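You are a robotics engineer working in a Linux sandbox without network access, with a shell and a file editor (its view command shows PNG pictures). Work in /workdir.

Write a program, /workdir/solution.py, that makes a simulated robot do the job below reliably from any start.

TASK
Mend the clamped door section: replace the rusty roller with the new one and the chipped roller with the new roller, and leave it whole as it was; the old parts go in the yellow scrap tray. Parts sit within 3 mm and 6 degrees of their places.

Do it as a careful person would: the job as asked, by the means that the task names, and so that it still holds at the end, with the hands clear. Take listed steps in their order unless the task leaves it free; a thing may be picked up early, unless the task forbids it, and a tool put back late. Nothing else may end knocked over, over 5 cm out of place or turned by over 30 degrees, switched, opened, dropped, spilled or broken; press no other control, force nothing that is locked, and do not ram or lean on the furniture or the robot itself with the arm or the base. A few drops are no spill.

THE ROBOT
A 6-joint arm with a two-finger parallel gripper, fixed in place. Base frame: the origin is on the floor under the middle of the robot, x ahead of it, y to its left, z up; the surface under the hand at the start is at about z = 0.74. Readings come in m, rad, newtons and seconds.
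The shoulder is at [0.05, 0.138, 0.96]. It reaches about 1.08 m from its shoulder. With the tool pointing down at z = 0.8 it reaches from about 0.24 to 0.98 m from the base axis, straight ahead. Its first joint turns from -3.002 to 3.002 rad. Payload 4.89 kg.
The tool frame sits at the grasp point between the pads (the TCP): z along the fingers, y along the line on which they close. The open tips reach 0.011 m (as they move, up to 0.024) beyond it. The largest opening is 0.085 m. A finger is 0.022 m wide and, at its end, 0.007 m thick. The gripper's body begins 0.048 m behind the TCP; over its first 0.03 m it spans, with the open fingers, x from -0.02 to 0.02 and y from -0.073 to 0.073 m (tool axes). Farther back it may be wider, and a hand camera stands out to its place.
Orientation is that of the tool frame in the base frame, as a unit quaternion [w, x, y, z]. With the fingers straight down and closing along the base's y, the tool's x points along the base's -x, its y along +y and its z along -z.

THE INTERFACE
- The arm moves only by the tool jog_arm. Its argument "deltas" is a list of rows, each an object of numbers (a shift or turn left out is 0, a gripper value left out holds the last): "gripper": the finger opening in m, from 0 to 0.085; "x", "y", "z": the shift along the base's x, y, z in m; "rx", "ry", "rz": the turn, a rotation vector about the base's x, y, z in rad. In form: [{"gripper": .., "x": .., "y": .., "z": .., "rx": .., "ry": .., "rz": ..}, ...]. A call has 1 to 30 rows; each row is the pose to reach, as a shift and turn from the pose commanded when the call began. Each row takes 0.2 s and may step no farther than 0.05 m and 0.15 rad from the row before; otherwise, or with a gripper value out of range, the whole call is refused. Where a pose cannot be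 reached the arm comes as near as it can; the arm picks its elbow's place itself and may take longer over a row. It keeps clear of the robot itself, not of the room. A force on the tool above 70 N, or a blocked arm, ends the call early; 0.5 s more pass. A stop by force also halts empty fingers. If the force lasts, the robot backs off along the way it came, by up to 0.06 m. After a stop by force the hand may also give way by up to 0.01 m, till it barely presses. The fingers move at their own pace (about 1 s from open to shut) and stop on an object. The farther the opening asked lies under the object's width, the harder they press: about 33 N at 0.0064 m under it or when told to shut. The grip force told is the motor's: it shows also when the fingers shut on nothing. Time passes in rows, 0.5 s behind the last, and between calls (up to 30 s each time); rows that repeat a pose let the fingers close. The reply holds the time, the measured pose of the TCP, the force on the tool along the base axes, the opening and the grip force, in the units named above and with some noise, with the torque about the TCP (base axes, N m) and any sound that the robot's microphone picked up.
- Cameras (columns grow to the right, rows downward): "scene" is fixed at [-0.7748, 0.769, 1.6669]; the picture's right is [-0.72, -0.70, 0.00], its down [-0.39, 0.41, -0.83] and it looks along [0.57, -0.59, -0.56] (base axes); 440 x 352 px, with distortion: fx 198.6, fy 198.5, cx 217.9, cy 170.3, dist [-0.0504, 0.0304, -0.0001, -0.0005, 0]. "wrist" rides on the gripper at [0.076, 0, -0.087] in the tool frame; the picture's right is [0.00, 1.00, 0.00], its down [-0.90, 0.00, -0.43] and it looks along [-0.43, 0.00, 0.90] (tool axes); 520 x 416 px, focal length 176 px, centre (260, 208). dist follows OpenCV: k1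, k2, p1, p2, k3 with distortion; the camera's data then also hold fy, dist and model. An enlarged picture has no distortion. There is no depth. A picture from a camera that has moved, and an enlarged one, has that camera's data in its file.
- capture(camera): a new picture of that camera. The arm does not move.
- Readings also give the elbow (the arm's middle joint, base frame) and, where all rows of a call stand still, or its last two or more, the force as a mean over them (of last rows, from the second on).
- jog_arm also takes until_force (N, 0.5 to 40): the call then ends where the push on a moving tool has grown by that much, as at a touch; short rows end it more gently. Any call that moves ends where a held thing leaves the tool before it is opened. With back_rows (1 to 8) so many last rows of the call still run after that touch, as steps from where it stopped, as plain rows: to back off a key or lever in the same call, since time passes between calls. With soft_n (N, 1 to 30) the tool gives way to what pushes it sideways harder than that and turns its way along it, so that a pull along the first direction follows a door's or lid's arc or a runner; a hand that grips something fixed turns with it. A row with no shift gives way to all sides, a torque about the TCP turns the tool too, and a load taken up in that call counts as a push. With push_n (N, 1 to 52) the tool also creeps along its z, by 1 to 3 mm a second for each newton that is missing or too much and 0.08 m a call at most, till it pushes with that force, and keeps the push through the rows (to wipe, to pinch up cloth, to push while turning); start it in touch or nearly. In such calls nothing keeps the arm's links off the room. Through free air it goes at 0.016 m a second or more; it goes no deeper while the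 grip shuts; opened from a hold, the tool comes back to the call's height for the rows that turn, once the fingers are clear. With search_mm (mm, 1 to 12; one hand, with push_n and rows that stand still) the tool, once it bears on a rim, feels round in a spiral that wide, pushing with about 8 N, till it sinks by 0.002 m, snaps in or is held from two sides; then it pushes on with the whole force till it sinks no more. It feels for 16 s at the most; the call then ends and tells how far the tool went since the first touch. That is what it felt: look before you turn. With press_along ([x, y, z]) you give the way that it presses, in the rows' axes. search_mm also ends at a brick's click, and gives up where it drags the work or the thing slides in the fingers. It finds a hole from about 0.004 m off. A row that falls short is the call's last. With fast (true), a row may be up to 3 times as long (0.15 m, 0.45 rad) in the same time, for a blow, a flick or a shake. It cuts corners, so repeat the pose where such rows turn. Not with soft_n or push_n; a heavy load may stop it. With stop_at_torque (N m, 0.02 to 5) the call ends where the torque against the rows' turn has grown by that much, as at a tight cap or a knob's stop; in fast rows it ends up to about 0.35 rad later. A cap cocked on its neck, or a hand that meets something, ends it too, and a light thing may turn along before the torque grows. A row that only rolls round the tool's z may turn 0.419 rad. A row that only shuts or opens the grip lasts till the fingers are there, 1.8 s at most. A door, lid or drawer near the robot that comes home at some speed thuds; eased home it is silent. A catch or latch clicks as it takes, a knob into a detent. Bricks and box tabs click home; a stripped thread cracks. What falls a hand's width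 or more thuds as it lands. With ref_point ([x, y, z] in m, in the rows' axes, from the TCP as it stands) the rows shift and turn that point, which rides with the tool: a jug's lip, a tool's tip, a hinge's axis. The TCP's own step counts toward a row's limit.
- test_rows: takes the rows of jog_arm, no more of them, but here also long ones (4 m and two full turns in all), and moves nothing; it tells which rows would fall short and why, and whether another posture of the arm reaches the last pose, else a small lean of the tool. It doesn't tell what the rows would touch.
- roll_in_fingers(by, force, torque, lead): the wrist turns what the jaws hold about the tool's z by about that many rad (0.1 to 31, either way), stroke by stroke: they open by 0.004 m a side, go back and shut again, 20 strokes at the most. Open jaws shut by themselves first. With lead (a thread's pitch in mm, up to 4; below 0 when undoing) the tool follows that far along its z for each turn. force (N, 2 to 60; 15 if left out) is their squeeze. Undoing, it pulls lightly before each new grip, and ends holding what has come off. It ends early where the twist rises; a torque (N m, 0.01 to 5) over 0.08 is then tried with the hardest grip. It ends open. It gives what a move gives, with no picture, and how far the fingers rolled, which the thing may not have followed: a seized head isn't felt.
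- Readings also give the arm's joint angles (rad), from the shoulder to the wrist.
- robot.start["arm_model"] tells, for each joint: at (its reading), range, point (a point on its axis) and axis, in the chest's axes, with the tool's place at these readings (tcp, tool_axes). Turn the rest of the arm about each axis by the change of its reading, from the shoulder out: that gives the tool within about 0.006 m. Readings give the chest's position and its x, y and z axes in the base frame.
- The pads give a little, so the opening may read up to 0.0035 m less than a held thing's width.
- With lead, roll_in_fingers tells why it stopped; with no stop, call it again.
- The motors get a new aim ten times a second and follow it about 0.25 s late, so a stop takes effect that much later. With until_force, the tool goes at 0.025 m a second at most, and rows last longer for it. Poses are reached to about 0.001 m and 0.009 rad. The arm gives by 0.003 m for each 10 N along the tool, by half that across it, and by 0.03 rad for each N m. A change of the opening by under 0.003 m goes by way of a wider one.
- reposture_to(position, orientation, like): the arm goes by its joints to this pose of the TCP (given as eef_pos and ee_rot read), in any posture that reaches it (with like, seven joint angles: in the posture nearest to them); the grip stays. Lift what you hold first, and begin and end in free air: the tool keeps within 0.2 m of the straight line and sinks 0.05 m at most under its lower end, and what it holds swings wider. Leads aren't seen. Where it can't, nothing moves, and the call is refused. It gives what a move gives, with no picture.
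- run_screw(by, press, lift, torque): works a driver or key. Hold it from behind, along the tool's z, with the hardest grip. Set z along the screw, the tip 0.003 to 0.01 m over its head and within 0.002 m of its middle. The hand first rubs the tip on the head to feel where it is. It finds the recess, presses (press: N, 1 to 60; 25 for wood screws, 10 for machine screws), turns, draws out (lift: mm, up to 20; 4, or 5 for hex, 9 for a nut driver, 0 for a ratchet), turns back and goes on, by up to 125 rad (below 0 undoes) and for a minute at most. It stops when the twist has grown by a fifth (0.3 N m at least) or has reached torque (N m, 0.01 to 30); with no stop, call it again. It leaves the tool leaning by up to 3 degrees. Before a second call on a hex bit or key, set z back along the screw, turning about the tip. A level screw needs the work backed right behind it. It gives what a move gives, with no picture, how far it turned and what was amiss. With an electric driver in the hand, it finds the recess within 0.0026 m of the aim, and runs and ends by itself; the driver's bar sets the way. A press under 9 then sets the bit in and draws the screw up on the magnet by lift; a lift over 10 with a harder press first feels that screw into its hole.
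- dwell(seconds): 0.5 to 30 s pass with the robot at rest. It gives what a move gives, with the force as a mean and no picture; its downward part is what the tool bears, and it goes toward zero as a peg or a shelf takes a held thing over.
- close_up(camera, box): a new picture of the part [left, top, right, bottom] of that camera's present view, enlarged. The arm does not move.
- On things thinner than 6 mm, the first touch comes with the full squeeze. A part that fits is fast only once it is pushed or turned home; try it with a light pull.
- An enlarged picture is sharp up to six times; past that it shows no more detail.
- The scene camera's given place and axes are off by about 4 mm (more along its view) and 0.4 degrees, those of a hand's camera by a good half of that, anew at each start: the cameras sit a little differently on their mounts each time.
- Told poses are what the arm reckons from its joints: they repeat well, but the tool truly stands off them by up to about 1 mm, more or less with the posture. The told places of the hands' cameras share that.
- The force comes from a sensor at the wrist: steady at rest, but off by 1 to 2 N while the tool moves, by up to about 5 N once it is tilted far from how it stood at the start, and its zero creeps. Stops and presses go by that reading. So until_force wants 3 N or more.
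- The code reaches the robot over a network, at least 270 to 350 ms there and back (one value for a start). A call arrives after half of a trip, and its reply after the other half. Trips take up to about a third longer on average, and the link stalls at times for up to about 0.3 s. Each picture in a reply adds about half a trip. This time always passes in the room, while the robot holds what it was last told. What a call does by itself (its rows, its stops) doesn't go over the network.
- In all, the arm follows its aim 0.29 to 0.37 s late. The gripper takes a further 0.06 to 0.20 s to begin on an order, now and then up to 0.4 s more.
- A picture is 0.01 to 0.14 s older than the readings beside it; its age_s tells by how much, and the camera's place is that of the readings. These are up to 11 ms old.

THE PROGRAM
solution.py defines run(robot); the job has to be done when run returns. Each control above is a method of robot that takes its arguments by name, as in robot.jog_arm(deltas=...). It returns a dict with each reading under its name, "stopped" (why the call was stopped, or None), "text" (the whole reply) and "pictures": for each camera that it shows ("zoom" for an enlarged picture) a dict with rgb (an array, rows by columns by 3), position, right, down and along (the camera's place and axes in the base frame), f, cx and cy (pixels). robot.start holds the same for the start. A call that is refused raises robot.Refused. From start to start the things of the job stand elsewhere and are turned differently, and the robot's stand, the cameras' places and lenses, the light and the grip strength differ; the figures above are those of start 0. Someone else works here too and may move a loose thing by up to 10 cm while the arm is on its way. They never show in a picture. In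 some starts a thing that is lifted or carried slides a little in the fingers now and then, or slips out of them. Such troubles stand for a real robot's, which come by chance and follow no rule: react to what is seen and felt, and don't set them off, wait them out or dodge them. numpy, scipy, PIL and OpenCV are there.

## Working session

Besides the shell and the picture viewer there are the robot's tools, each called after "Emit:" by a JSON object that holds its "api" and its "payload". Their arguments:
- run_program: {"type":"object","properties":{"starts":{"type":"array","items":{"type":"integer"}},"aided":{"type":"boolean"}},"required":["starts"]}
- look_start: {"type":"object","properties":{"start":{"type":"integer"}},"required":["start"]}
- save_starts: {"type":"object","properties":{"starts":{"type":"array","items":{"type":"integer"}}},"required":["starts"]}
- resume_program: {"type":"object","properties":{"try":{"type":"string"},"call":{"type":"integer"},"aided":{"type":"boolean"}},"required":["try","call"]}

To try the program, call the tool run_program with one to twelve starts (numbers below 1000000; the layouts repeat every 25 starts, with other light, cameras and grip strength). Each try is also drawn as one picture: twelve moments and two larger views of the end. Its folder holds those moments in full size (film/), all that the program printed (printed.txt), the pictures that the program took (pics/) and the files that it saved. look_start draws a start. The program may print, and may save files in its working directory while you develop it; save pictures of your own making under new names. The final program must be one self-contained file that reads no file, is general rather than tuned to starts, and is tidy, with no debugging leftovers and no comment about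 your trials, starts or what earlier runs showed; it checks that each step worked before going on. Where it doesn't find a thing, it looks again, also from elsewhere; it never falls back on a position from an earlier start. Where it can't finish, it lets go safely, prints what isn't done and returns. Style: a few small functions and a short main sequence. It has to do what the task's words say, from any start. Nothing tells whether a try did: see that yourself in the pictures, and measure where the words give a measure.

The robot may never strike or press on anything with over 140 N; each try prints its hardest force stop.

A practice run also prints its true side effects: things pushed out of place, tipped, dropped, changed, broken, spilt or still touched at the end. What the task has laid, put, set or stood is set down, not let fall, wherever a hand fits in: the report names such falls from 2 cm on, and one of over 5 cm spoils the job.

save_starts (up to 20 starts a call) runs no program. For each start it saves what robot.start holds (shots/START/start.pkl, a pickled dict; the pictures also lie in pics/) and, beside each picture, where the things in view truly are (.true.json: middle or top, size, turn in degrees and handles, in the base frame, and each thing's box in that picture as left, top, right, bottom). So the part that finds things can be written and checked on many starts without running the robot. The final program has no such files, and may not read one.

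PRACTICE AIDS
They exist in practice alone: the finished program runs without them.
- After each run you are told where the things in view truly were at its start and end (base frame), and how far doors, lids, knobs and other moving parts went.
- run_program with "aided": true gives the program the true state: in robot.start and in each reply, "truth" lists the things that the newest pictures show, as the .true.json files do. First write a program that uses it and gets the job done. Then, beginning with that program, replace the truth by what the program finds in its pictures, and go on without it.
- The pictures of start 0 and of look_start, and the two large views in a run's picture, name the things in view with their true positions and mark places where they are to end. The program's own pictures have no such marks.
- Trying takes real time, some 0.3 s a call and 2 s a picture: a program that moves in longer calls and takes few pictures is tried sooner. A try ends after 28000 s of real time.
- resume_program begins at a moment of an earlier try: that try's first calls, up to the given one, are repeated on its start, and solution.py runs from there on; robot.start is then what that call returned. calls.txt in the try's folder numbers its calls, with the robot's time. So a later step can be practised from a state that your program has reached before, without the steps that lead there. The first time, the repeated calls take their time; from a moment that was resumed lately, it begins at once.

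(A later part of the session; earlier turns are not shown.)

```bash
cd /workdir && sed -n 1,480p job.py
```

```text
# ---------------------------------------------------------------- the parts
# A thing's pose is that of the middle of its top face. The door's x runs along it, its y into the pockets.

def sightings(view, part, near, radius, slides=(0, -2, 2)):
    """The poses round a place at which a part's outline fits a picture best, each with the share of it that was found."""
    return [best_fit(view, part.outline, [guess @ frame(y=k * part.cell) for k in slides], 2 * part.cell, part.free)
            for guess in view.search(part.outline, near, radius, part.cell, part.turns, 6, part.spacing)]


def spot(view, part, near, radius):
    """The pose of the nearest such part that a picture shows round a place, or None."""
    return min((pose for pose, share in sightings(view, part, near, radius) if share > part.share and part.test(view, pose)),
               key=lambda T: apart(T, near), default=None)


@dataclass(eq=False)
class Part:
    """A thing's shape and width in the fingers, how it is known in a picture, and where it was last seen or held.

    `home` is where it is first sought, in the door's frame; `upset` says that it may have moved since."""
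    name: str
    size: tuple
    width: float = 0.0
    boxes: list = None
    outline: np.ndarray = None
    cell: float = 0.003
    spacing: float = 0.05
    turns: object = None
    share: float = 0.55
    test: object = lambda view, pose: True
    spot: object = spot
    free: tuple = (0, 1, 5)
    home: tuple = (0, 0)
    pose: np.ndarray = None
    view: View = None
    upset: bool = False

    @property
    def body(self):
        x, y, z = self.size
        return self.boxes or [[(-x / 2, x / 2), (-y / 2, y / 2), (-z, 0)]]

    @property
    def points(self):
        return np.vstack([cloud(*solid) for solid in self.body])


def yellow(colours, depth=1.5):
    red, green, blue = np.moveaxis(colours, -1, 0)
    return (green > depth * blue) & (red > 0.85 * green) & (red < 1.6 * green)


def shaft_edges(view, pose):
    """How clearly two edges that mirror each other run from a rivet's head toward its -x."""
    x, y = np.meshgrid(np.arange(-0.027, -0.0095, 0.001), np.linspace(-0.005, 0.005, 21))
    shade = np.log(view.sample(view.pixel(carry(pose, np.dstack([x, y, 0 * x - 0.003])))) + 20).mean(2)
    slope = np.nan_to_num(np.median(np.gradient(shade, axis=0), 1))
    return -slope @ slope[::-1]


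def brass_heads(view, near, radius):
    """The patches of a rivet head's size and hue that are a far deeper yellow than all round them."""
    plan, ticks = view.plan(near, radius + 0.015, 0.001)
    light = np.median(view.rgb, (0, 1))
    plan /= light
    for depth in (1.25, 1.5, 1.75, 2.0):
        mask = ndimage.binary_closing(yellow(plan, depth) & (plan[..., 0] > 0.35), iterations=2).astype(np.uint8)
        _, labels, stats, middles = cv2.connectedComponentsWithStats(mask)
        for label, (_, _, *sides, area) in enumerate(stats):
            if 60 < area < 215 and 9 < min(sides) and max(sides) < 22:
                red, green, blue = np.nanmedian(plan[labels == label], 0)
                glaring = red * light[0] > 240
                if (glaring or 1.14 < red / green < 1.37) and red > 0.5 and green > 1.2 * depth * blue:
                    yield near @ frame(*ticks[0] + 0.001 * middles[label])


def spot_rivet(view, part, near, radius):
    """The nearest rivet head, turned the way that its shaft shows best."""
    poses = (max((head @ frame(yaw=turn) for turn in part.turns), key=partial(shaft_edges, view))
             for head in sorted(brass_heads(view, near, radius), key=partial(apart, near)))
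    return next((pose for pose in poses if part.test(view, pose)), None)


def spot_roller(view, part, near, radius):
    """The nearest such roller, taken as level; one that has fallen may lean on something."""
    pose = spot(view, replace(part, free=range(6)) if part.upset else part, near, radius)
    return None if pose is None else level(pose, near[2, 3])


def hole_shade(view, pose):
    """How bright a roller's rivet hole is against its face."""
    return min(view.tint(pose, 0, 0.0105, r).sum() for r in (0.0028, 0.0012)) / view.tint(pose, 0, 0, 0.02).sum()


def is_new_roller(view, pose):
    """Bare metal, with a dark rivet hole and a brass axle."""
    face, axle = view.tint(pose, 0, 0, 0.02), view.tint(pose, 0, -0.0135, 0.0015)
    warmth = (axle[0] / axle[2]) / (face[0] / face[2])
    return face.max() < 1.4 * face.min() and hole_shade(view, pose) < 0.62 and 1.5 < warmth < 3


def is_worn_roller(view, pose, rusty):
    red, _, blue = view.tint(pose, 0, 0, 0.02)
    return hole_shade(view, pose) < 0.8 and (red > 1.4 * blue) == rusty and not is_new_roller(view, pose)


def is_tray(view, pose):
    """Yellow inside the rim and none round it."""
    rings = box(0.112, 0.152, -0.012)[:, 0], box(0.17, 0.21, -0.015)[:, 0]
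    inside, outside = (yellow(view.colours(carry(pose, points[points[:, 1] < 0.04]))) for points in rings)
    return inside.sum() > 0.8 * len(inside) and outside.sum() < 0.2 * len(outside)


def is_block(view, pose):
    """Wood with two dark holes."""
    face = view.tint(pose, 0, 0, 0.012)
    return face[0] > 1.2 * face[2] and all(view.tint(pose, x, 0, 0.0025).sum() < 0.7 * face.sum() for x in HOLES)


def spot_strip(view, part, near, radius):
    """The clearest even grey band of the strip's size, flat or on its side; the fainter it is, the more ends must show."""
    bands = []
    for guise in (part, STRIP_ON_SIDE):
        for pose, share in sightings(view, guise, near @ frame(z=guise.size[2] - part.size[2]), radius, range(-6, 7, 2)):
            before, left, middle, right, after = (view.tint(pose, x, 0, 0.004).mean()
                                                  for x in (-0.198, -0.18, 0, 0.18, 0.198))
            even = middle > 0.5 * np.median(view.rgb) and all(abs(np.log([left / middle, right / middle])) < 0.3)
            ends = np.sum(abs(np.log([left / before, right / after])) > 0.09)
            if even and ends and share > 1 - 0.15 * ends:
                bands.append((level(pose, near[2, 3]), share + 0.05 * ends))
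    return max(bands, key=lambda band: band[1], default=[None])[0]


def shows_grooves(view, pose):
    groove, land = (view.colours(carry(pose, list(product(np.arange(-0.18, 0.18, 0.002), np.add(GROOVES, y), [0])))).sum(1)
                    for y in (0, 0.003))
    return len(groove) > 20 and np.percentile(groove, 80) < 0.9 * np.median(land)


HOLES = (-0.022, 0.022)
GROOVES = (-0.006, 0, 0.006)
HALF_ROUND = np.radians(range(-90, 90, 2))

NEW = Part("new roller", (0.052, 0.045, 0.019), 0.052, cell=0.0015, turns=np.radians(range(0, 360, 6)),
           test=is_new_roller, spot=spot_roller,
           boxes=[[(-0.026, 0.026), (-0.0225, 0.0225), (-0.019, 0)], [(-0.012, 0.012), (-0.033, -0.0225), (-0.015, -0.004)]],
           outline=np.vstack([box(0.052, 0.045, corner=0.003),
                              ring(0, 0.0105, 0.0039, count=30), ring(0, -0.0135, 0.0035, count=16)]), home=(-0.25, 0.1))
RUSTY = replace(NEW, name="rusty roller", share=0.78, test=partial(is_worn_roller, rusty=True))
CHIPPED = replace(RUSTY, name="chipped roller", test=partial(is_worn_roller, rusty=False))

RIVET = Part("rivet", (0.014, 0.014, 0.037), 0.014, turns=[0], spot=spot_rivet)
RIVET_HEAD = replace(RIVET, name="rivet's head", size=(0.014, 0.014, 0.011))
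# A lying rivet's pose is that of the middle of its head, with the shaft toward -x.
LYING_RIVET = replace(
    RIVET, name="fallen rivet", size=(0.064, 0.014, 0.0078), turns=np.radians(range(0, 360, 3)),
    boxes=[[(-0.0055, 0.0055), (-0.007, 0.007), (-0.0078, 0.006)], [(-0.031, -0.0055), (-0.003, 0.003), (-0.007, -0.001)]],
    test=lambda view, pose: shaft_edges(view, pose) > 0.0026)

TRAY = Part("scrap tray", (0.124, 0.164, 0.03), spacing=0.12, turns=HALF_ROUND, test=is_tray, home=(0.3, 0),
            boxes=[[(x - 0.003, x + 0.003), (-0.083, 0.083), (-0.03, 0)] for x in (-0.06, 0.06)]
            + [[(-0.063, 0.063), (y - 0.003, y + 0.003), (-0.03, 0)] for y in (-0.08, 0.08)],
            outline=box(0.124, 0.164, gap=0.005, corner=0.008))
BLOCK = Part("rivet block", (0.09, 0.044, 0.03), cell=0.0015, spacing=0.09, turns=HALF_ROUND[::2], test=is_block,
             outline=np.vstack([box(0.09, 0.044, gap=0.005, corner=0.004)] + [ring(x, 0, 0.004) for x in HOLES]),
             home=(-0.3, -0.05))

STRIP = Part("cover strip", (0.38, 0.024, 0.014), 0.024, turns=np.radians(range(-90, 90)), spot=spot_strip,
             outline=np.vstack([box(0.38, 0.024, gap=0.004, corner=0.004)]
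                               + [line((x, -0.008), (x, 0.008), gap=0.0008) for x in (-0.19, 0.19)]))
STRIP_ON_SIDE = replace(STRIP, size=(0.38, 0.014, 0.024), outline=STRIP.outline * (1, 14 / 24, 1))
GROOVED_STRIP = replace(STRIP, test=shows_grooves, outline=np.vstack([STRIP.outline] + [
    line((-0.184, y + side), (0.184, y + side), gap=0.008) for y in GROOVES for side in (-0.0007, 0.0007)]))

DOOR = Part("door section", (0.46, 0.06, 0.052), spacing=0.46, turns=np.radians(range(-20, 21)), free=(0, 1, 2, 5),
            outline=np.vstack([line((-0.23, -0.021), (0.23, -0.021), gap=0.006)] + [edge for s in (-1, 1) for edge in (
                line((s * 0.23, -0.021), (s * 0.23, 0.024), gap=0.002), line((s * 0.204, 0.024), (s * 0.23, 0.024)),
                line((s * 0.204, 0.024), (s * 0.204, 0.038), gap=0.002), line((s * 0.12, 0.038), (s * 0.204, 0.038)),
                line((s * 0.067, 0.027), (s * 0.067, 0.07), 0.005), line((s * 0.093, 0.027), (s * 0.093, 0.07), 0.005))]))
DOOR_TOP = BENCH + DOOR.size[2]
# The height at which the hand and what it holds pass over the door.
CLEAR = DOOR_TOP + 0.06
# How far before the door things are carried along it.
LANE = -0.13
# The door with its clamps and their feet, as boxes.
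DOOR_SOLIDS = ([[(-0.23, 0.23), (-0.021, 0.024), (-0.03, 0)], [(-0.204, 0.204), (-0.021, 0.038), (-0.03, 0)]]
               + [[(x - 0.013, x + 0.013), (0.027, 0.072), (-0.03, 0.013)] for x in (-0.08, 0.08)]
               + [[(x - 0.04, x + 0.04), (-0.018, 0.08), (-0.052, -0.03)] for x in (-0.08, 0.08)])
# The grain of the plans that tell where there is room.
CELL = 0.003
# The tool's pose on a part.
STRIP_GRIP = frame(z=0.012, yaw=np.pi / 2) @ DOWN
RIVET_GRIP = frame(z=0.0155) @ DOWN
WHEEL_GRIP = frame(0, -0.0235, 0.0045) @ DOWN


def fingertip(opening):
    """How far the fingers reach beyond the tool point."""
    return np.interp(opening, [0, 0.03, 0.052, 0.064, 0.085], [0.0244, 0.024, 0.0213, 0.019, 0.0115])


def fingers(opening):
    """Points of the fingers and their linkage in the tool frame."""
    y = opening / 2
    return np.vstack([cloud((-0.011, 0.011), (s * y, s * (y + 0.012)), (-0.024, fingertip(opening))) for s in (-1, 1)]
                     + [cloud((-0.015, 0.015), (-y - 0.033, y + 0.033), (-0.09, -0.024), 0.01)])


def hand(opening):
    """Points of the fingers, what they close on, the hand's body and its camera."""
    return np.vstack([fingers(opening), cloud((-0.011, 0.011), (-opening / 2, opening / 2), [fingertip(opening)] * 2),
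                      cloud((-0.054, 0.04), (-0.04, 0.04), (-0.2, -0.08), 0.02),
                      cloud((0.04, 0.098), (-0.015, 0.015), (-0.115, -0.08), 0.015)])


# ---------------------------------------------------------------- finding things

def look(arm, part, place, radius=0.22):
    """Follows up a part seen round a place till it has a picture from right above it; tells whether it got one."""
    for _ in range(3):
        if not arm.hover(place, BENCH + 0.3 - place[2, 3]):
            break
        view = arm.zoom(place, max(0.2, 0.55 * part.size[0]))
        pose = part.spot(view, part, place, radius)
        if pose is None:
            break
        if apart(pose, place) < 0.03:
            part.pose, part.view = pose, view
            return True
        place = level(pose, place[2, 3], heading(place))
    return False


def along_door(site, pose):
    return (inv(site.door) @ pose)[0, 3]


def solids(site, but=None):
    """What is known to stand on the bench, as (pose, box) pairs."""
    things = [part for part in site.things if part.pose is not None and not part.upset and part is not but]
    return [(site.door, solid) for solid in DOOR_SOLIDS] + [(part.pose, solid) for part in things for solid in part.body]


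def ground(site, part):
    """The height of what lies under a part's middle."""
    tops = [BENCH]
    for pose, (xs, ys, zs) in solids(site, part):
        x, y, _ = carry(inv(pose), part.pose[:3, 3])
        if min(x - xs[0], xs[1] - x, y - ys[0], ys[1] - y) > 0.004:
            tops.append(pose[2, 3] + zs[1])
    return max(tops)


def haunts(site, last, guises):
    """Where to look for a part, how far round and in which guise: where it was, on the door, then all over the bench."""
    if guises[0].upset:
        yield from product([level(last, BENCH)], [0.12], guises)
    yield level(last, BENCH), 0.22, guises[0]
    yield from product([site.door @ frame(np.clip(along_door(site, last), -0.15, 0.15))], [0.22], guises)
    if guises[0].upset and site.block.pose is not None:
        yield from product([site.block.pose], [0.05], guises)
    for grid in (product((-0.33, 0, 0.33), (0.12, -0.18)), product((-0.5, -0.17, 0.17, 0.5), (0.2, -0.05))):
        places = sorted((level(site.door @ frame(*xy), BENCH) for xy in grid), key=partial(apart, last))
        yield from ((place, 0.22, guise) for guise in guises for place in places)


def locate(arm, site, *guises):
    """Looks for a part till it is found; gives the guise in which it is."""
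    sought = guises[0]
    last = site.door @ frame(*sought.home) if sought.pose is None else sought.pose
    arm.rise(CLEAR + 0.04)
    for place, radius, part in haunts(site, last, guises):
        for _ in range(2):
            if not look(arm, part, level(place, place[2, 3] + part.size[2], heading(site.door)), radius):
                break
            if abs(ground(site, part) - place[2, 3]) < 0.002:
                return part
            place, radius = level(part.pose, ground(site, part)), 0.03
    sought.pose, sought.upset = last, True
    raise Miss(f"no {sought.name} was found")


def find_door(arm):
    """Sweeps the bench for the door section; gives its rough pose."""
    door, whole = replace(DOOR), np.vstack([DOOR.outline, STRIP.outline + [(0, 0, STRIP.size[2]), (0, 0, 0)]])
    x, y, _ = arm.pose[:3, 3] - arm.root
    arm.rise(BENCH + 0.3)
    for bearing in sorted((-1.0, -0.5, 0, 0.5, 1.0), key=lambda bearing: abs(bearing - np.arctan2(y, x))):
        front = frame(*arm.root[:2], 0, bearing - np.pi / 2)
        arm.move(front @ frame(0, 0.5, BENCH + 0.41, roll=0.35) @ DOWN, gripper=0.085)
        plane = front @ frame(0, 0.65, DOOR_TOP)
        if look(arm, door, arm.zoom(plane, 1).search(whole, plane, 0.45, 0.005, HALF_ROUND)[0]):
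            return level(door.pose, DOOR_TOP)
    raise Miss("the door section was not found")


def calibrate(arm, block):
    """Finds how the camera sits on its mount from three views of the rivet block; gives the block's pose."""
    holes = [(x, 0, 0) for x in HOLES]
    pictures, seen = [], []
    for turn, height in ((0, 0.1), (1.5, 0.1), (-1.5, 0.06)):
        arm.hover(block @ frame(yaw=turn), height)
        view = arm.zoom(block, 0.05)
        pose = view.search(BLOCK.outline, block, 0.03, 0.001, np.radians([-4, 0, 4]))[0]
        pose, _ = fit([view], BLOCK.outline, pose, 0.003, (0, 1, 2, 5))
        pictures.append(view.picture)
        seen.append(view.pixel(carry(pose, holes)))

    def misses(x):
        points = carry(block @ frame(x[6], x[7], 0, x[8]), holes)
        pixels = [View(picture, nudge(x)).pixel(points) for picture in pictures]
        return np.r_[np.ravel(pixels) - np.ravel(seen), x[:3] / 0.005, x[3:6] / 0.008]

    result = least_squares(misses, np.zeros(9), x_scale=1e-3)
    if abs(result.fun).max() > 4:
        raise Miss("the views of the rivet block disagree")
    arm.correction = nudge(result.x)
    return block @ frame(*result.x[6:8], 0, result.x[8])


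def spot_end(view, part, guess, x):
    """Where the point at x along the strip or the door is in a close picture."""
    outline = part.outline - [(x, 0, 0), (0, 0, 0)]
    outline = outline[abs(outline[:, 0, 0]) < 0.06]
    pose, _ = best_fit(view, outline, view.search(outline, guess @ frame(x), 0.016, 0.0004, [0], 8, 0.003), 0.0012)
    return pose[:3, 3]


def measure(arm, part, guess):
    """The exact pose of the strip or the door, and the close pictures of its ends from which it comes."""
    arm.rise(CLEAR + 0.04)
    views = {}
    for x in sorted((-0.18, 0.18), key=lambda x: apart(guess @ frame(x), arm.pose)):
        arm.hover(guess @ frame(x), 0.1)
        views[x] = arm.zoom(guess @ frame(x), 0.06)
    left, right = (spot_end(views[x], part, guess, x) for x in sorted(views))
    pose, share = fit(views.values(), part.outline, frame(*(left + right) / 2, np.arctan2(*(right - left)[1::-1])), 0.0012)
    whole = share > 0.7 and abs(np.linalg.norm(right - left) - 0.36) < 0.004
    if not whole or not all(part.test(view, pose) for view in views.values()):
        raise Miss(f"the {part.name} does not lie as it should")
    return pose, list(views.values())


def recheck(arm, part):
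    """A last look at a small part from just above it."""
    view = arm.zoom(part.pose, 0.7 * part.size[0])
    pose, share = fit([view], part.outline, part.pose, 0.003, part.free)
    if share < 0.5 or not part.test(view, pose):
        raise Miss(f"the {part.name} is not where it was")
    part.pose = pose


def mottling(arm, site, roller):
    """The faint pattern of hues on a new roller's top face, which alone tells its faces apart; seen anew if it glares."""
    x, y = np.meshgrid(np.linspace(-0.022, 0.022, 89), np.linspace(-0.019, 0.019, 77))
    for turn in (None, 0, 1.5, -1.5):
        if turn is not None:
            arm.hover(level(roller.pose, roller.pose[2, 3], heading(site.door) + turn), 0.12)
        view = arm.zoom(roller.pose, 0.04)
        pose, _ = fit([view], roller.outline, roller.pose, 0.002)
        colours = np.nan_to_num(view.sample(view.pixel(carry(pose, np.dstack([x, y, 0 * x])))))
        if np.percentile(colours, 80) < 250:
            break
    plain = np.hypot(x, abs(y + 0.0015) - 0.012) > 0.0058
    hue = np.log((colours[..., 0] + 5) / (colours[..., 2] + 5)) * plain
    fine, coarse = (ndimage.gaussian_filter(hue, r) / ndimage.gaussian_filter(plain + 1e-9, r) for r in (3, 10))
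    return np.sign(fine - coarse)[plain]


def seen_hold(arm):
    """The load's pose in the tool frame, as the camera sees it."""
    pose, _ = fit([arm.zoom(arm.load.pose, 0.04)], arm.load.outline, arm.load.pose, 0.003)
    return inv(arm.pose) @ pose


# ---------------------------------------------------------------- room for the hand

def strange_edges(view, plane, radius, known, margin):
    """A plan of how sharp a picture's edges are, but for those within a margin of the known solids."""
    image, ticks = view.plan(plane, radius, CELL)
    image = cv2.GaussianBlur(np.log(image + 20), (0, 0), 0.6)
    slope = np.nan_to_num(np.hypot(*(np.linalg.norm(d, axis=2) for d in np.gradient(image, axis=(0, 1)))), nan=1)
    unknown = np.ones(slope.shape, np.uint8)
    eye = carry(inv(plane), view.camera[:3, 3])
    for pose, solid in known:
        rays = carry(inv(plane) @ pose, list(product(*solid))) - eye
        shade = eye[:2] - rays[:, :2] * eye[2] / rays[:, 2:]
        cv2.fillConvexPoly(unknown, cv2.convexHull(np.round((shade - ticks[0]) / CELL).astype(np.int32)), 0)
    return slope * (CELL * ndimage.distance_transform_edt(unknown) > margin), ticks


def spot_stray(site, losses, view, part, near, radius):
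    """The nearest patch of a roller's size that nothing accounts for, close to where one was lost; notes its size."""
    slope, ticks = strange_edges(view, near, 0.25, solids(site), 0.007)
    # Long edges along the door are the strip's or the bench's.
    lines = ndimage.binary_opening(ndimage.binary_dilation(slope > 0.1, np.ones((3, 1))), np.ones((1, 33)))
    edges = (slope > 0.1) & ~ndimage.binary_dilation(lines, np.ones((3, 15)))
    labels, count = ndimage.label(ndimage.binary_dilation(edges, iterations=2))
    patches = []
    for label in range(1, count + 1):
        patch = edges & (labels == label)
        (x, y), sides, turn = cv2.minAreaRect(ticks[np.argwhere(patch)[:, ::-1]].astype(np.float32))
        pose = near @ frame(x, y, 0, np.radians(turn + 90 * np.argmax(sides)))
        if 0.038 < max(sides) < 0.085 and min(sides) > 0.01 and max(abs(x), abs(y)) < radius and slope[patch].max() > 0.19:
            patches.append((pose, np.sort(sides)[::-1] - CELL))
    # A patch may be a shadow, so every third attempt passes over those that were tried before.
    tried = [] if site.attempt % 3 else site.strays
    for pose, sides in sorted(patches, key=lambda patch: apart(patch[0], near)):
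        others = (spot(view, kind, pose, 0.02) for kind in (NEW, RUSTY, CHIPPED) if kind.name != part.name)
        if close_to(pose, losses, 0.25) and not close_to(pose, tried, 0.02) and all(other is None for other in others):
            part.size = (*sides, part.size[2])
            return pose


def elbow_room(view, site, middle, radius, part):
    """From a picture, a function that tells how far some points stay from all that stands round a place but a part.

    Whatever is neither known nor bare bench is taken for a steep hill."""
    plane, others = level(middle, BENCH, heading(site.door)), solids(site, part)
    own = [(part.pose, solid) for solid in part.body if view is part.view]
    slope, ticks = strange_edges(view, plane, radius, others + own, 0.0145)
    # Soft shadows have no sharp edge in them.
    edges = ndimage.binary_propagation(slope > 0.12, np.ones((3, 3)), slope > 0.05)
    labels, _ = ndimage.label(ndimage.binary_opening(~edges, iterations=2))
    central = labels[np.hypot(*np.meshgrid(ticks, ticks)) < radius / 2]
    bare = labels == np.bincount(central[central > 0], minlength=1).argmax()
    beside = CELL * (ndimage.distance_transform_edt(bare) - ndimage.distance_transform_edt(~bare))
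    frames, boxes = np.array([inv(pose) for pose, _ in others]), np.array([solid for _, solid in others])
    thin = np.ptp(boxes, axis=2).min(1) < 0.007

    def clearance(points):
        x, y, z = carry(inv(plane), points).T
        side = ndimage.map_coordinates(beside, (np.array([y, x]) - ticks[0]) / CELL, order=1, mode="nearest")
        local = frames[:, :3, :3] @ points.T + frames[:, :3, 3:]
        gaps = np.maximum(boxes[..., :1] - local, local - boxes[..., 1:]).max(1).min(1)
        # Reaching through a thin wall is as bad as reaching deep into something thick.
        gaps[thin & (gaps < 0)] *= 6
        return min(gaps.min(), np.maximum(side, side + (z - 0.02) / 3).min())
    return clearance


def has_room(arm, site, part, tool, shape):
    """Whether a tool pose at a part just seen is in reach and leaves the open fingers or the whole hand clear."""
    clearance = elbow_room(part.view, site, part.pose, 0.18, part)
    return arm.reaches(tool, frame(z=0.12) @ tool) and clearance(carry(tool, shape(part.width + PLAY))) > 0.003


def roomiest(arm, clearance, options, enough):
    """Of (tool pose, points on the tool, cost, ...), the option in reach that leaves the points most room for its cost."""
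    def merit(option):
        T, points, cost, *_ = option
        room = clearance(carry(T, points))
        return min(room, enough) + 4 * min(room, enough / 4) - cost - 0.0003 * abs(arm.posture(T)[1])

    options = [option for option in options if arm.reaches(option[0], frame(z=0.16) @ option[0])]
    if not options:
        raise Miss("the place is out of reach")
    return max(options, key=merit)


def free_place(arm, site, part, grip, wish, turns=(0,)):
    """A pose for a part on bare bench before the door, near the wished place."""
    middle = level(site.door @ frame(wish[0] / 2, -0.18), BENCH + part.size[2])
    arm.rise(CLEAR + 0.04)
    arm.hover(middle, 0.28)
    clearance = elbow_room(arm.zoom(middle, 0.3), site, middle, 0.36, part)
    points = np.vstack([fingers(0.07), carry(inv(grip), part.points[::7])])
    options = [(level(site.door @ frame(x, y, 0, turn), middle[2, 3]) @ grip, points,
                0.05 * np.hypot(x - wish[0], y - wish[1]) + 0.005 * abs(turn))
               for x in np.arange(-0.24, 0.25, 0.03) for y in np.arange(-0.29, -0.08, 0.02) for turn in turns]
    return roomiest(arm, clearance, options, 0.035)[0] @ inv(grip)


def loose_grips(part):
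    """The ways to grip a loose part, each as tool pose, points on the tool, cost and opening."""
    points = part.points
    for turn in np.radians(range(0, 360, 15)):
        x, y, _ = carry(frame(yaw=-turn), points).T
```

```bash
cd /workdir && sed -n 480,955p job.py
```

```text
        x, y, _ = carry(frame(yaw=-turn), points).T
        opening = min(0.085, np.ptp(x) + PLAY * (1.5 if part.upset else 1))
        on_tool, tip = hand(opening), fingertip(np.ptp(x))
        for shift, lean in product(np.linspace(y.min() - 0.004, y.max() + 0.004, 9), np.arange(-0.6, 0.61, 0.15)):
            grip = frame(yaw=turn) @ frame((x.min() + x.max()) / 2, shift, 0.011 * abs(lean) - 0.8 * part.size[2], roll=lean)
            grip = grip @ frame(z=tip) @ DOWN
            aside, _, deep = carry(inv(grip), points).T
            bite = np.minimum(0.011 - abs(aside), tip - deep)
            if bite.max() > 0.002 and opening > np.ptp(x) + 0.006:
                hold = 0.8 * np.ptp(x) - 0.5 * np.ptp(x[bite > 0.002]) + 0.015 * np.exp(-bite.max() / 0.004)
                slant = 0.005 * abs(lean) + 0.006 * abs(np.sin(2 * turn))
                yield part.pose @ grip, on_tool, hold + slant + 0.08 * abs(shift - y.mean()), opening


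def covered(view, pose, x=0.02, y=0.02):
    """How much of the tray's floor round a roller's pose is hidden by something."""
    points = carry(pose, cloud((-x, x), (-y, y), (-0.008, -0.008)))
    return 1 - yellow(view.colours(points)).sum() / len(points)


def tray_place(arm, site):
    """A pose in the free half of the tray, tipped up as far as the arm's reach asks for."""
    view = locate(arm, site, site.tray).view
    flat = min((site.tray.pose @ frame(0, y, -0.007) for y in (0.033, -0.031)), key=lambda T: max(covered(view, T), 0.2))
    heel = frame(0, -0.0225, -0.019)
    for lean in np.arange(0, 0.9, 0.05):
        pose = flat @ heel @ frame(roll=lean) @ inv(heel)
        if arm.reaches(pose @ WHEEL_GRIP, frame(z=0.09) @ pose @ WHEEL_GRIP):
            return pose
    raise Miss("the scrap tray is out of reach")


# ---------------------------------------------------------------- handling

def travel(arm, goal, height=CLEAR, gripper=None):
    """Goes up, over at that height, and down to a pose."""
    arm.rise(height)
    arm.go(frame(z=max(0, height - goal[2, 3])) @ goal, gripper)
    arm.go(goal)


def ferry(arm, site, pose, height=CLEAR):
    """Carries the load toward a pose by way of the bench before the door, where a fall does least harm."""
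    for tool in (arm.aim, pose @ inv(arm.hold)):
        y = (inv(site.door) @ tool @ arm.hold)[1, 3]
        arm.go(arm.within_reach(frame(*(LANE - y) * site.door[:2, 1], height - tool[2, 3]) @ tool))


def take(arm, part, grip, last_look=False, opening=None):
    """Comes down on a part and grips it; with an opening given, its width in the fingers is not known."""
    part.upset = True
    travel(arm, part.pose @ grip @ frame(z=-0.035 if last_look else -0.06), gripper=opening or part.width + PLAY)
    if last_look:
        recheck(arm, part)
        arm.go(part.pose @ grip @ frame(z=-0.03))
    arm.feel(part.pose @ grip, 6, 0.003)
    if apart(arm.pose, part.pose @ grip) > 0.006:
        raise Miss(f"the fingers met something on their way to the {part.name}")
    arm.grip(0)
    if arm.width < 0.002 or (not opening and abs(arm.width - part.width) > 0.005):
        raise Miss(f"the {part.name} is not in the fingers")
    # The fingers centre and square the part between them; what it is off by along their faces stays.
    off = inv(arm.pose) @ part.pose @ grip
    arm.load, arm.hold = part, nudge([off[0, 3], 0, off[2, 3], 0, rotvec(off)[1], 0]) @ inv(grip)
    part.upset = False


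def pull(arm, goal, step):
    """Draws the load out of its seat, and lets go of it if it is stuck."""
    if arm.feel(goal, 35, step):
        name = arm.load.name
        arm.release()
        raise Miss(f"the {name} is stuck")


def set_down(arm, pose):
    """Lowers the load to a pose till it bears on something, and lets go."""
    goal = pose @ inv(arm.hold)
    travel(arm, frame(z=0.025) @ goal)
    if not arm.feel(frame(z=-0.012) @ goal, 3, 0.0015):
        raise Miss(f"the {arm.load.name} found nothing to rest on")
    arm.release()
    arm.go(arm.aim @ frame(z=-0.02))
    arm.rise(CLEAR)


def drag(arm, tool, shift):
    """Presses the shut fingers on what lies on the bench under a tool pose, and draws it along by a level shift."""
    tool = level(tool, BENCH + fingertip(0), heading(tool @ inv(DOWN))) @ DOWN
    travel(arm, frame(z=0.06) @ tool, gripper=0)
    if arm.feel(frame(z=0.005) @ tool, 4):
        arm.move(frame(*shift) @ arm.aim, 0.004, push_n=6)


def grip_strip(arm, site, doubt=0.0):
    take(arm, site.strip, STRIP_GRIP, opening=doubt and STRIP.width + PLAY + 2 * doubt)


def hemmed_in(site):
    """Whether the strip lies so close before the door that no finger fits in between."""
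    return -0.08 < (inv(site.door) @ site.strip.pose)[1, 3] < -0.022


def relocate_strip(arm, site):
    """Looks for the strip; from close before the door it is drawn away under the shut fingers."""
    locate(arm, site, site.strip)
    if hemmed_in(site):
        x, y, _ = (inv(site.door) @ site.strip.pose)[:3, 3]
        drag(arm, site.door @ frame(x, min(y, -0.038)) @ DOWN, (-0.1 - y) * site.door[:2, 1])
        locate(arm, site, site.strip)


def lay_strip_flat(arm, site):
    """Brings a fallen strip to its parking place, and tips it over if it is on its side."""
    grip_strip(arm, site, 0.007)
    on_side = arm.width < 0.019
    set_down(arm, site.parking)
    if on_side:
        upright = replace(site.strip, pose=site.parking @ frame(z=0.01))
        take(arm, upright, frame(z=0.004) @ STRIP_GRIP, opening=0.034)
        set_down(arm, site.parking @ frame(z=0.008, roll=-0.8))
    site.strip.pose = site.parking


def flip_strip(arm, site):
    """Hangs the strip from one end, lays it on its other face as it pivots between the pads, and swaps its ends back."""
    def by_end(x, z, lean):
        return frame(x, 0, z, pitch=lean) @ frame(z=0.012) @ STRIP_GRIP

    take(arm, site.strip, by_end(-0.165, -0.005, -0.7), opening=0.044)
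    arm.rise(BENCH + 0.42)
    for lean in np.linspace(-0.7, 1.05, 8):
        arm.go(site.parking @ by_end(-0.185, 0.39, lean))
    for slope in np.linspace(0.2, 1.5, 11):
        x, z = 0.36 * np.sin(slope) + 0.04 * slope - 0.25, 0.36 * np.cos(slope) - 0.014
        arm.go(site.parking @ by_end(x, z, min(1.05, 2 * np.cos(slope))))
    arm.feel(frame(z=-0.03) @ arm.aim, 5)
    arm.release()
    site.strip.pose = site.parking
    grip_strip(arm, site, 0.007)
    set_down(arm, site.parking @ frame(yaw=np.pi))
    site.strip.pose = site.parking


def find_strip(arm, site):
    """Measures the loose strip; one that is not in its place with the grooves up is sought and put right."""
    for remedy in (relocate_strip, lay_strip_flat, flip_strip, None):
        try:
            if hemmed_in(site):
                raise Miss("the cover strip lies too close to the door")
            guess = level(site.strip.pose, ground(site, site.strip) + STRIP.size[2])
            site.strip.pose, _ = measure(arm, GROOVED_STRIP, guess)
            return
        except Miss:
            if remedy is None:
                raise
            remedy(arm, site)


def take_strip(arm, site):
    if apart(site.strip.pose, site.strip_seat) > 0.002:
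        find_strip(arm, site)
    grip_strip(arm, site)
    pull(arm, frame(z=0.02) @ arm.aim, 0.003)


def way_out(arm, clearance, part, grip, points):
    """The move that takes a gripped part away from what stands close by it."""
    tool, points = part.pose @ grip, np.vstack([points, carry(inv(grip), part.points[::7])])
    ways = [(frame(far * np.cos(turn), far * np.sin(turn), 0.003) @ tool, points, 0.15 * far)
            for far in (0, 0.035) for turn in np.radians(range(0, 360, 30))]
    return roomiest(arm, clearance, ways, 0.03 * part.upset)[0] @ inv(tool)


def drag_clear(arm, clearance, part):
    """Draws a part away from what it lies against, pressing as near its middle as there is room for the hand."""
    points = hand(0)
    presses = [(part.pose @ frame(x, y, fingertip(0), turn) @ DOWN, points, 0.2 * np.hypot(x, y))
               for x, y in product((-0.012, 0, 0.012), repeat=2) for turn in np.radians(range(0, 360, 45))]
    tool = roomiest(arm, clearance, presses, 0.006)[0]
    drag(arm, tool, 1.5 * way_out(arm, clearance, part, inv(part.pose) @ tool, points)[:2, 3])


def lay_ready(arm, site, part, guise, x, turns):
    """Takes a loose part, seen in some guise, where the fingers have room, and lays it flat on free bench."""
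    clearance = elbow_room(guise.view, site, guise.pose, 0.2, guise)
    # Each attempt asks for another margin, so that a grip that has failed is not all that is tried.
    margin = (0.012, 0.004, 0.008, 0.002)[site.attempt % 4]
    tool, points, cost, opening = roomiest(arm, clearance, loose_grips(guise), margin)
    cramped, roller = clearance(carry(tool, points)) < -0.004, part.width == NEW.width
    # A roller that can only be pinched by its corners tends to squirt out of the fingers.
    if roller and (cramped or cost > 0.024) and site.attempt % 2 and guise.pose[2, 3] < DOOR_TOP:
        part.pose, part.upset = guise.pose, True
        return drag_clear(arm, clearance, guise)
    if cramped:
        raise Miss(f"there is no room for the fingers at the {part.name}")
    grip, tipped = inv(guise.pose) @ tool, np.eye(4)
    shift = way_out(arm, clearance, guise, grip, points)
    # A roller that looks narrow stands on edge.
    if roller and opening < 0.06:
        grip, tipped, turns = frame(z=0.022) @ grip, frame(z=-0.012, roll=0.8) @ frame(z=0.019), (0,)
    place = free_place(arm, site, guise, tipped @ grip, (x, LANE), turns) @ tipped
    arm.go(frame(z=0.1) @ guise.pose @ grip @ frame(z=-0.06), opening)
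    try:
        take(arm, guise, grip, not guise.upset, opening)
        pull(arm, shift @ arm.aim, 0.003)
        pull(arm, frame(z=0.02) @ arm.aim, 0.004)
        arm.rise(CLEAR)
        ferry(arm, site, place)
        set_down(arm, place)
    finally:
        part.pose = guise.pose


def lies_face_down(arm, site, roller):
    """Whether a new roller shows another face after a fall than before any."""
    if site.face is None:
        site.face = mottling(arm, site, roller)
    return bool(arm.losses) and np.mean(mottling(arm, site, roller) * site.face) < 0.3


def flip_roller(arm, site, roller, x):
    """Turns a roller over in two quarter turns by way of its back edge; without room for that, lays it along the lane."""
    middle, quarter = replace(roller, pose=roller.pose @ frame(z=-0.0095)), frame(roll=-np.pi / 2)
    grip = frame(roll=0.7) @ frame(z=fingertip(roller.width) + 0.002) @ DOWN
    if not all(has_room(arm, site, roller, middle.pose @ turn @ grip, hand) for turn in (np.eye(4), quarter)):
        return lay_ready(arm, site, roller, roller, x, (np.pi / 2, -np.pi / 2))
    roller.upset = True
    for height in (0.0225, 0.0095):
        take(arm, middle, grip)
        set_down(arm, level(middle.pose, BENCH + height) @ quarter)
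        middle.pose = level(middle.pose, BENCH + height)


def take_loose_roller(arm, site, roller, pocket):
    """Takes a roller by its wheel end; one that lies elsewhere, askew or face down is first laid before the pocket."""
    # In falling it may have knocked the parked strip aside.
    if roller.upset:
        arm.rise(CLEAR + 0.04)
        look(arm, site.strip, site.strip.pose, 0.06)
    for handling in range(9):
        stray = replace(roller, boxes=None, spot=partial(spot_stray, site, arm.losses + [roller.pose]))
        found = locate(arm, site, roller, *[stray] * roller.upset)
        off = inv(pocket) @ found.pose
        ready = not roller.upset and abs(off[0, 3]) < 0.2 and off[1, 3] < 0 and abs(heading(off)) < 0.9
        if found is stray:
            site.strays.append(stray.pose)
        # It fits either way up, so turning it back is given up rather than the job.
        elif roller.name == NEW.name and handling < 5 and site.attempt < 7 and lies_face_down(arm, site, roller):
            flip_roller(arm, site, roller, 0.05 * (-1) ** handling)
            continue
        elif ready and has_room(arm, site, roller, roller.pose @ WHEEL_GRIP, fingers):
            return take(arm, roller, WHEEL_GRIP, last_look=True)
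        lay_ready(arm, site, roller, found, along_door(site, pocket), (0, -0.8, 0.8, -1.6, 1.6))
    raise Miss(f"the {roller.name} could not be laid ready")


def take_standing_rivet(arm, site, rivet):
    """Takes a rivet that stands on its tip, or lays over one that stands on its head; tells whether it is held."""
    take(arm, rivet, RIVET_GRIP, opening=rivet.width + PLAY)
    if arm.width < 0.01:
        place = free_place(arm, site, rivet, RIVET_GRIP, (along_door(site, rivet.pose), LANE))
        set_down(arm, place @ frame(z=-0.034, roll=0.8) @ frame(z=0.04))
    return arm.load is not None


def take_fallen_rivet(arm, site, rivet):
    """Gets a fallen rivet upright into the fingers; a lying one is taken at a slant, on free bench if need be."""
    def lost(guise, reach):
        def test(view, pose):
            others = [end.rivet.pose for end in site.ends if end.rivet is not rivet]
            return guise.test(view, pose) and close_to(pose, places, reach) and not close_to(pose, others, 0.02)

        places = arm.losses + [rivet.pose]
        return replace(guise, pose=rivet.pose, test=test, upset=True)

    grip = frame(pitch=0.7) @ frame(-0.006, 0, 0.0188, -np.pi / 2) @ DOWN
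    # A head that shows no shaft is taken for a standing rivet's, and at every other attempt for a half hidden one's.
    for shaftless in (RIVET if site.attempt % 2 else RIVET_HEAD, RIVET, RIVET, RIVET):
        found = locate(arm, site, lost(LYING_RIVET, 0.3), lost(shaftless, 0.15))
        rivet.pose, rivet.upset, tool = found.pose, True, found.pose @ grip
        if found.name == RIVET.name:
            if take_standing_rivet(arm, site, rivet):
                return
        elif found.name == LYING_RIVET.name and has_room(arm, site, found, tool, hand):
            take(arm, found, grip)
            arm.load, arm.hold = rivet, arm.hold @ frame(0.0055, 0, 0.0009, pitch=np.radians(81)) @ frame(yaw=-np.pi / 2)
            return arm.rise(CLEAR)
        else:
            lay_ready(arm, site, rivet, found, np.clip(along_door(site, found.pose), -0.1, 0.1), (0, np.pi))
    raise Miss("the rivet could not be laid ready")


def find_rivet(arm, site, end):
    """The hole that a rivet is in; one that has fallen is stood in the block."""
    for hole in sorted((end.rivet_seat, site.stand), key=lambda hole: apart(hole, end.rivet.pose)):
        if apart(hole, end.rivet.pose) < 0.003 and not end.rivet.upset:
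            return hole
        arm.rise(CLEAR + 0.04)
        if arm.hover(hole, 0.1) and yellow(arm.zoom(hole, 0.04).tint(hole, 0, 0, 0.004), 1.9):
            return hole
    take_fallen_rivet(arm, site, end.rivet)
    let_go(arm, site)
    return site.stand


def draw_rivet(arm, rivet, hole):
    rivet.pose = hole
    take(arm, rivet, RIVET_GRIP)
    pull(arm, frame(z=0.03) @ arm.aim, 0.004)


def push_rivet(arm, site, hole, force):
    if apart(level(arm.load.pose, hole[2, 3]), hole) > 0.02:
        ferry(arm, site, hole, CLEAR + 0.015)
    travel(arm, frame(z=0.034) @ hole @ inv(arm.hold), CLEAR + 0.015)
    if not arm.push_in(hole, DOWNWARD, force, 0.013):
        raise Miss("the rivet did not go into its hole")


def let_go(arm, site):
    """Puts down safely what is still held."""
    if not arm.load:
        return
    if arm.load.name == RIVET.name:
        push_rivet(arm, site, site.stand, 5)
        arm.release()
    elif arm.load.name == STRIP.name:
        set_down(arm, site.parking)
    else:
        set_down(arm, free_place(arm, site, arm.load, inv(arm.hold), (along_door(site, arm.pose), LANE)))


# ---------------------------------------------------------------- the steps
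# Each step can be begun again after a miss, with or without its part in the fingers.

def survey(arm, site):
    """Finds the door, the rivet block, a parking place for the strip and the rusty end."""
    site.door = find_door(arm)
    site.block.pose = calibrate(arm, locate(arm, site, site.block).pose)
    site.stand = site.block.pose @ frame(HOLES[1], 0, 0.011)
    site.door, views = measure(arm, DOOR, site.door)
    site.strip.pose = site.strip_seat = site.door @ frame(z=0.014)

    def redness(pocket):
        red, green, _ = min(views, key=lambda view: apart(view.camera, pocket)).tint(pocket, 0, -0.0165, 0.004)
        return red / green

    pockets = sorted((site.door @ frame(x, -0.0105, -0.005) for x in (-0.165, 0.165)), key=redness, reverse=True)
    for end, pocket in zip(site.ends, pockets):
        end.pocket, end.rivet_seat = pocket, pocket @ frame(0, 0.0105, 0.016)
        end.worn.pose, end.rivet.pose = pocket, end.rivet_seat
    site.parking = free_place(arm, site, STRIP, STRIP_GRIP, (0, -0.26))


def park_strip(arm, site):
    if not arm.load:
        take_strip(arm, site)
    set_down(arm, site.parking)


def park_rivet(arm, site, end):
    let_go(arm, site)
    if find_rivet(arm, site, end) is end.rivet_seat:
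        draw_rivet(arm, end.rivet, end.rivet_seat)
        let_go(arm, site)


def scrap_roller(arm, site, end):
    def scrapped():
        """Whether more of the tray's floor is covered than before this roller."""
        tray = locate(arm, site, site.tray)
        end.scrap = covered(tray.view, tray.pose @ frame(z=-0.007), 0.05, 0.07)
        return end.scrap > 0.05 + sum(other.scrap for other in site.ends if other is not end)

    seated = apart(end.worn.pose, end.pocket) < 0.025
    # One that has slipped out of the fingers into the tray is where it belongs.
    if not arm.load and not seated and scrapped():
        return
    place = tray_place(arm, site)
    if not arm.load and seated:
        take(arm, end.worn, WHEEL_GRIP)
        pull(arm, end.pocket @ frame(y=-0.045) @ inv(arm.hold), 0.003)
    elif not arm.load:
        take_loose_roller(arm, site, end.worn, end.pocket)
        arm.rise(CLEAR)
    ferry(arm, site, place)
    travel(arm, frame(z=0.08) @ place @ inv(arm.hold))
    if not is_tray(arm.zoom(site.tray.pose, 0.2), site.tray.pose):
        raise Miss("the scrap tray has moved")
    set_down(arm, place)
    end.worn.upset = True
    if not scrapped():
        raise Miss(f"the {end.worn.name} is not in the tray")


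def insert_roller(arm, site, end):
    let_go(arm, site)
    take_loose_roller(arm, site, end.new, end.pocket)
    gripped = seen_hold(arm)
    seat = end.pocket @ frame(z=0.0008)
    mouth = seat @ frame(y=-0.04) @ inv(arm.hold)
    travel(arm, mouth, mouth[2, 3] + 0.004)
    if apart(seen_hold(arm), gripped) > 0.001:
        raise Miss("the new roller has slid in the fingers")
    if not arm.push_in(seat, seat[:3, 1], 6, 0.003):
        arm.go(mouth)
        raise Miss("the new roller did not go into its pocket")
    arm.release()


def refit_rivet(arm, site, end):
    let_go(arm, site)
    draw_rivet(arm, end.rivet, find_rivet(arm, site, end))
    push_rivet(arm, site, end.rivet_seat, 20)
    if not arm.snapped:
        raise Miss("the rivet did not snap home")
    arm.release()


def refit_strip(arm, site):
    let_go(arm, site)
    take_strip(arm, site)
    for turn in (0, 0.007, -0.007):
        seat = site.strip_seat @ frame(yaw=turn)
        travel(arm, frame(z=0.02) @ seat @ inv(arm.hold))
        if arm.push_in(seat, DOWNWARD, 12, 0.005) and arm.snapped:
            break
    else:
        raise Miss("the cover strip did not snap home")
    arm.release()
    site.strip.pose, _ = measure(arm, GROOVED_STRIP, site.strip_seat)
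    if apart(site.strip.pose, site.strip_seat) > 0.002:
        raise Miss("the cover strip sits askew")


def withdraw(arm, site):
    """Ends with the hand empty and clear; what cannot be put away is lowered where it is."""
    if arm.load and site.attempt > 2:
        arm.feel(frame(z=BENCH - arm.load.pose[2, 3]) @ arm.aim, 3)
        arm.release()
    let_go(arm, site)
    arm.rise(BENCH + 0.3)


def insist(arm, site, step, *arguments):
    """Tries a step till it works, a few times at most; tells whether it did."""
    for site.attempt in range(10):
        try:
            if site.attempt:
                if not arm.load:
                    arm.release()
                arm.rise(CLEAR)
            step(arm, site, *arguments)
            return True
        except (Miss, arm.robot.Refused) as miss:
            print(f"Miss: {miss}")
    return False


def run(robot):
    arm = Arm(robot)
    ends = [SimpleNamespace(worn=replace(old), new=replace(NEW), rivet=replace(RIVET), scrap=0) for old in (RUSTY, CHIPPED)]
    site = SimpleNamespace(ends=ends, strip=replace(STRIP), tray=replace(TRAY), block=replace(BLOCK), face=None, strays=[])
    site.things = [site.strip, site.tray, site.block] + [part for end in ends for part in (end.worn, end.new, end.rivet)]
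    steps = [("find the door section", survey), ("take off the cover strip", park_strip)]
    for end in ends:
        steps += [(f"draw the {end.worn.name}'s rivet", park_rivet, end),
                  (f"put the {end.worn.name} in the tray", scrap_roller, end),
                  ("slide a new roller in", insert_roller, end),
                  ("push its rivet home", refit_rivet, end)]
    steps.append(("put the cover strip back", refit_strip))
    while steps and insist(arm, site, *steps[0][1:]):
        steps.pop(0)
    insist(arm, site, withdraw)
    print("Not done: " + "; ".join(step[0] for step in steps) if steps else "The door section is mended.")
```

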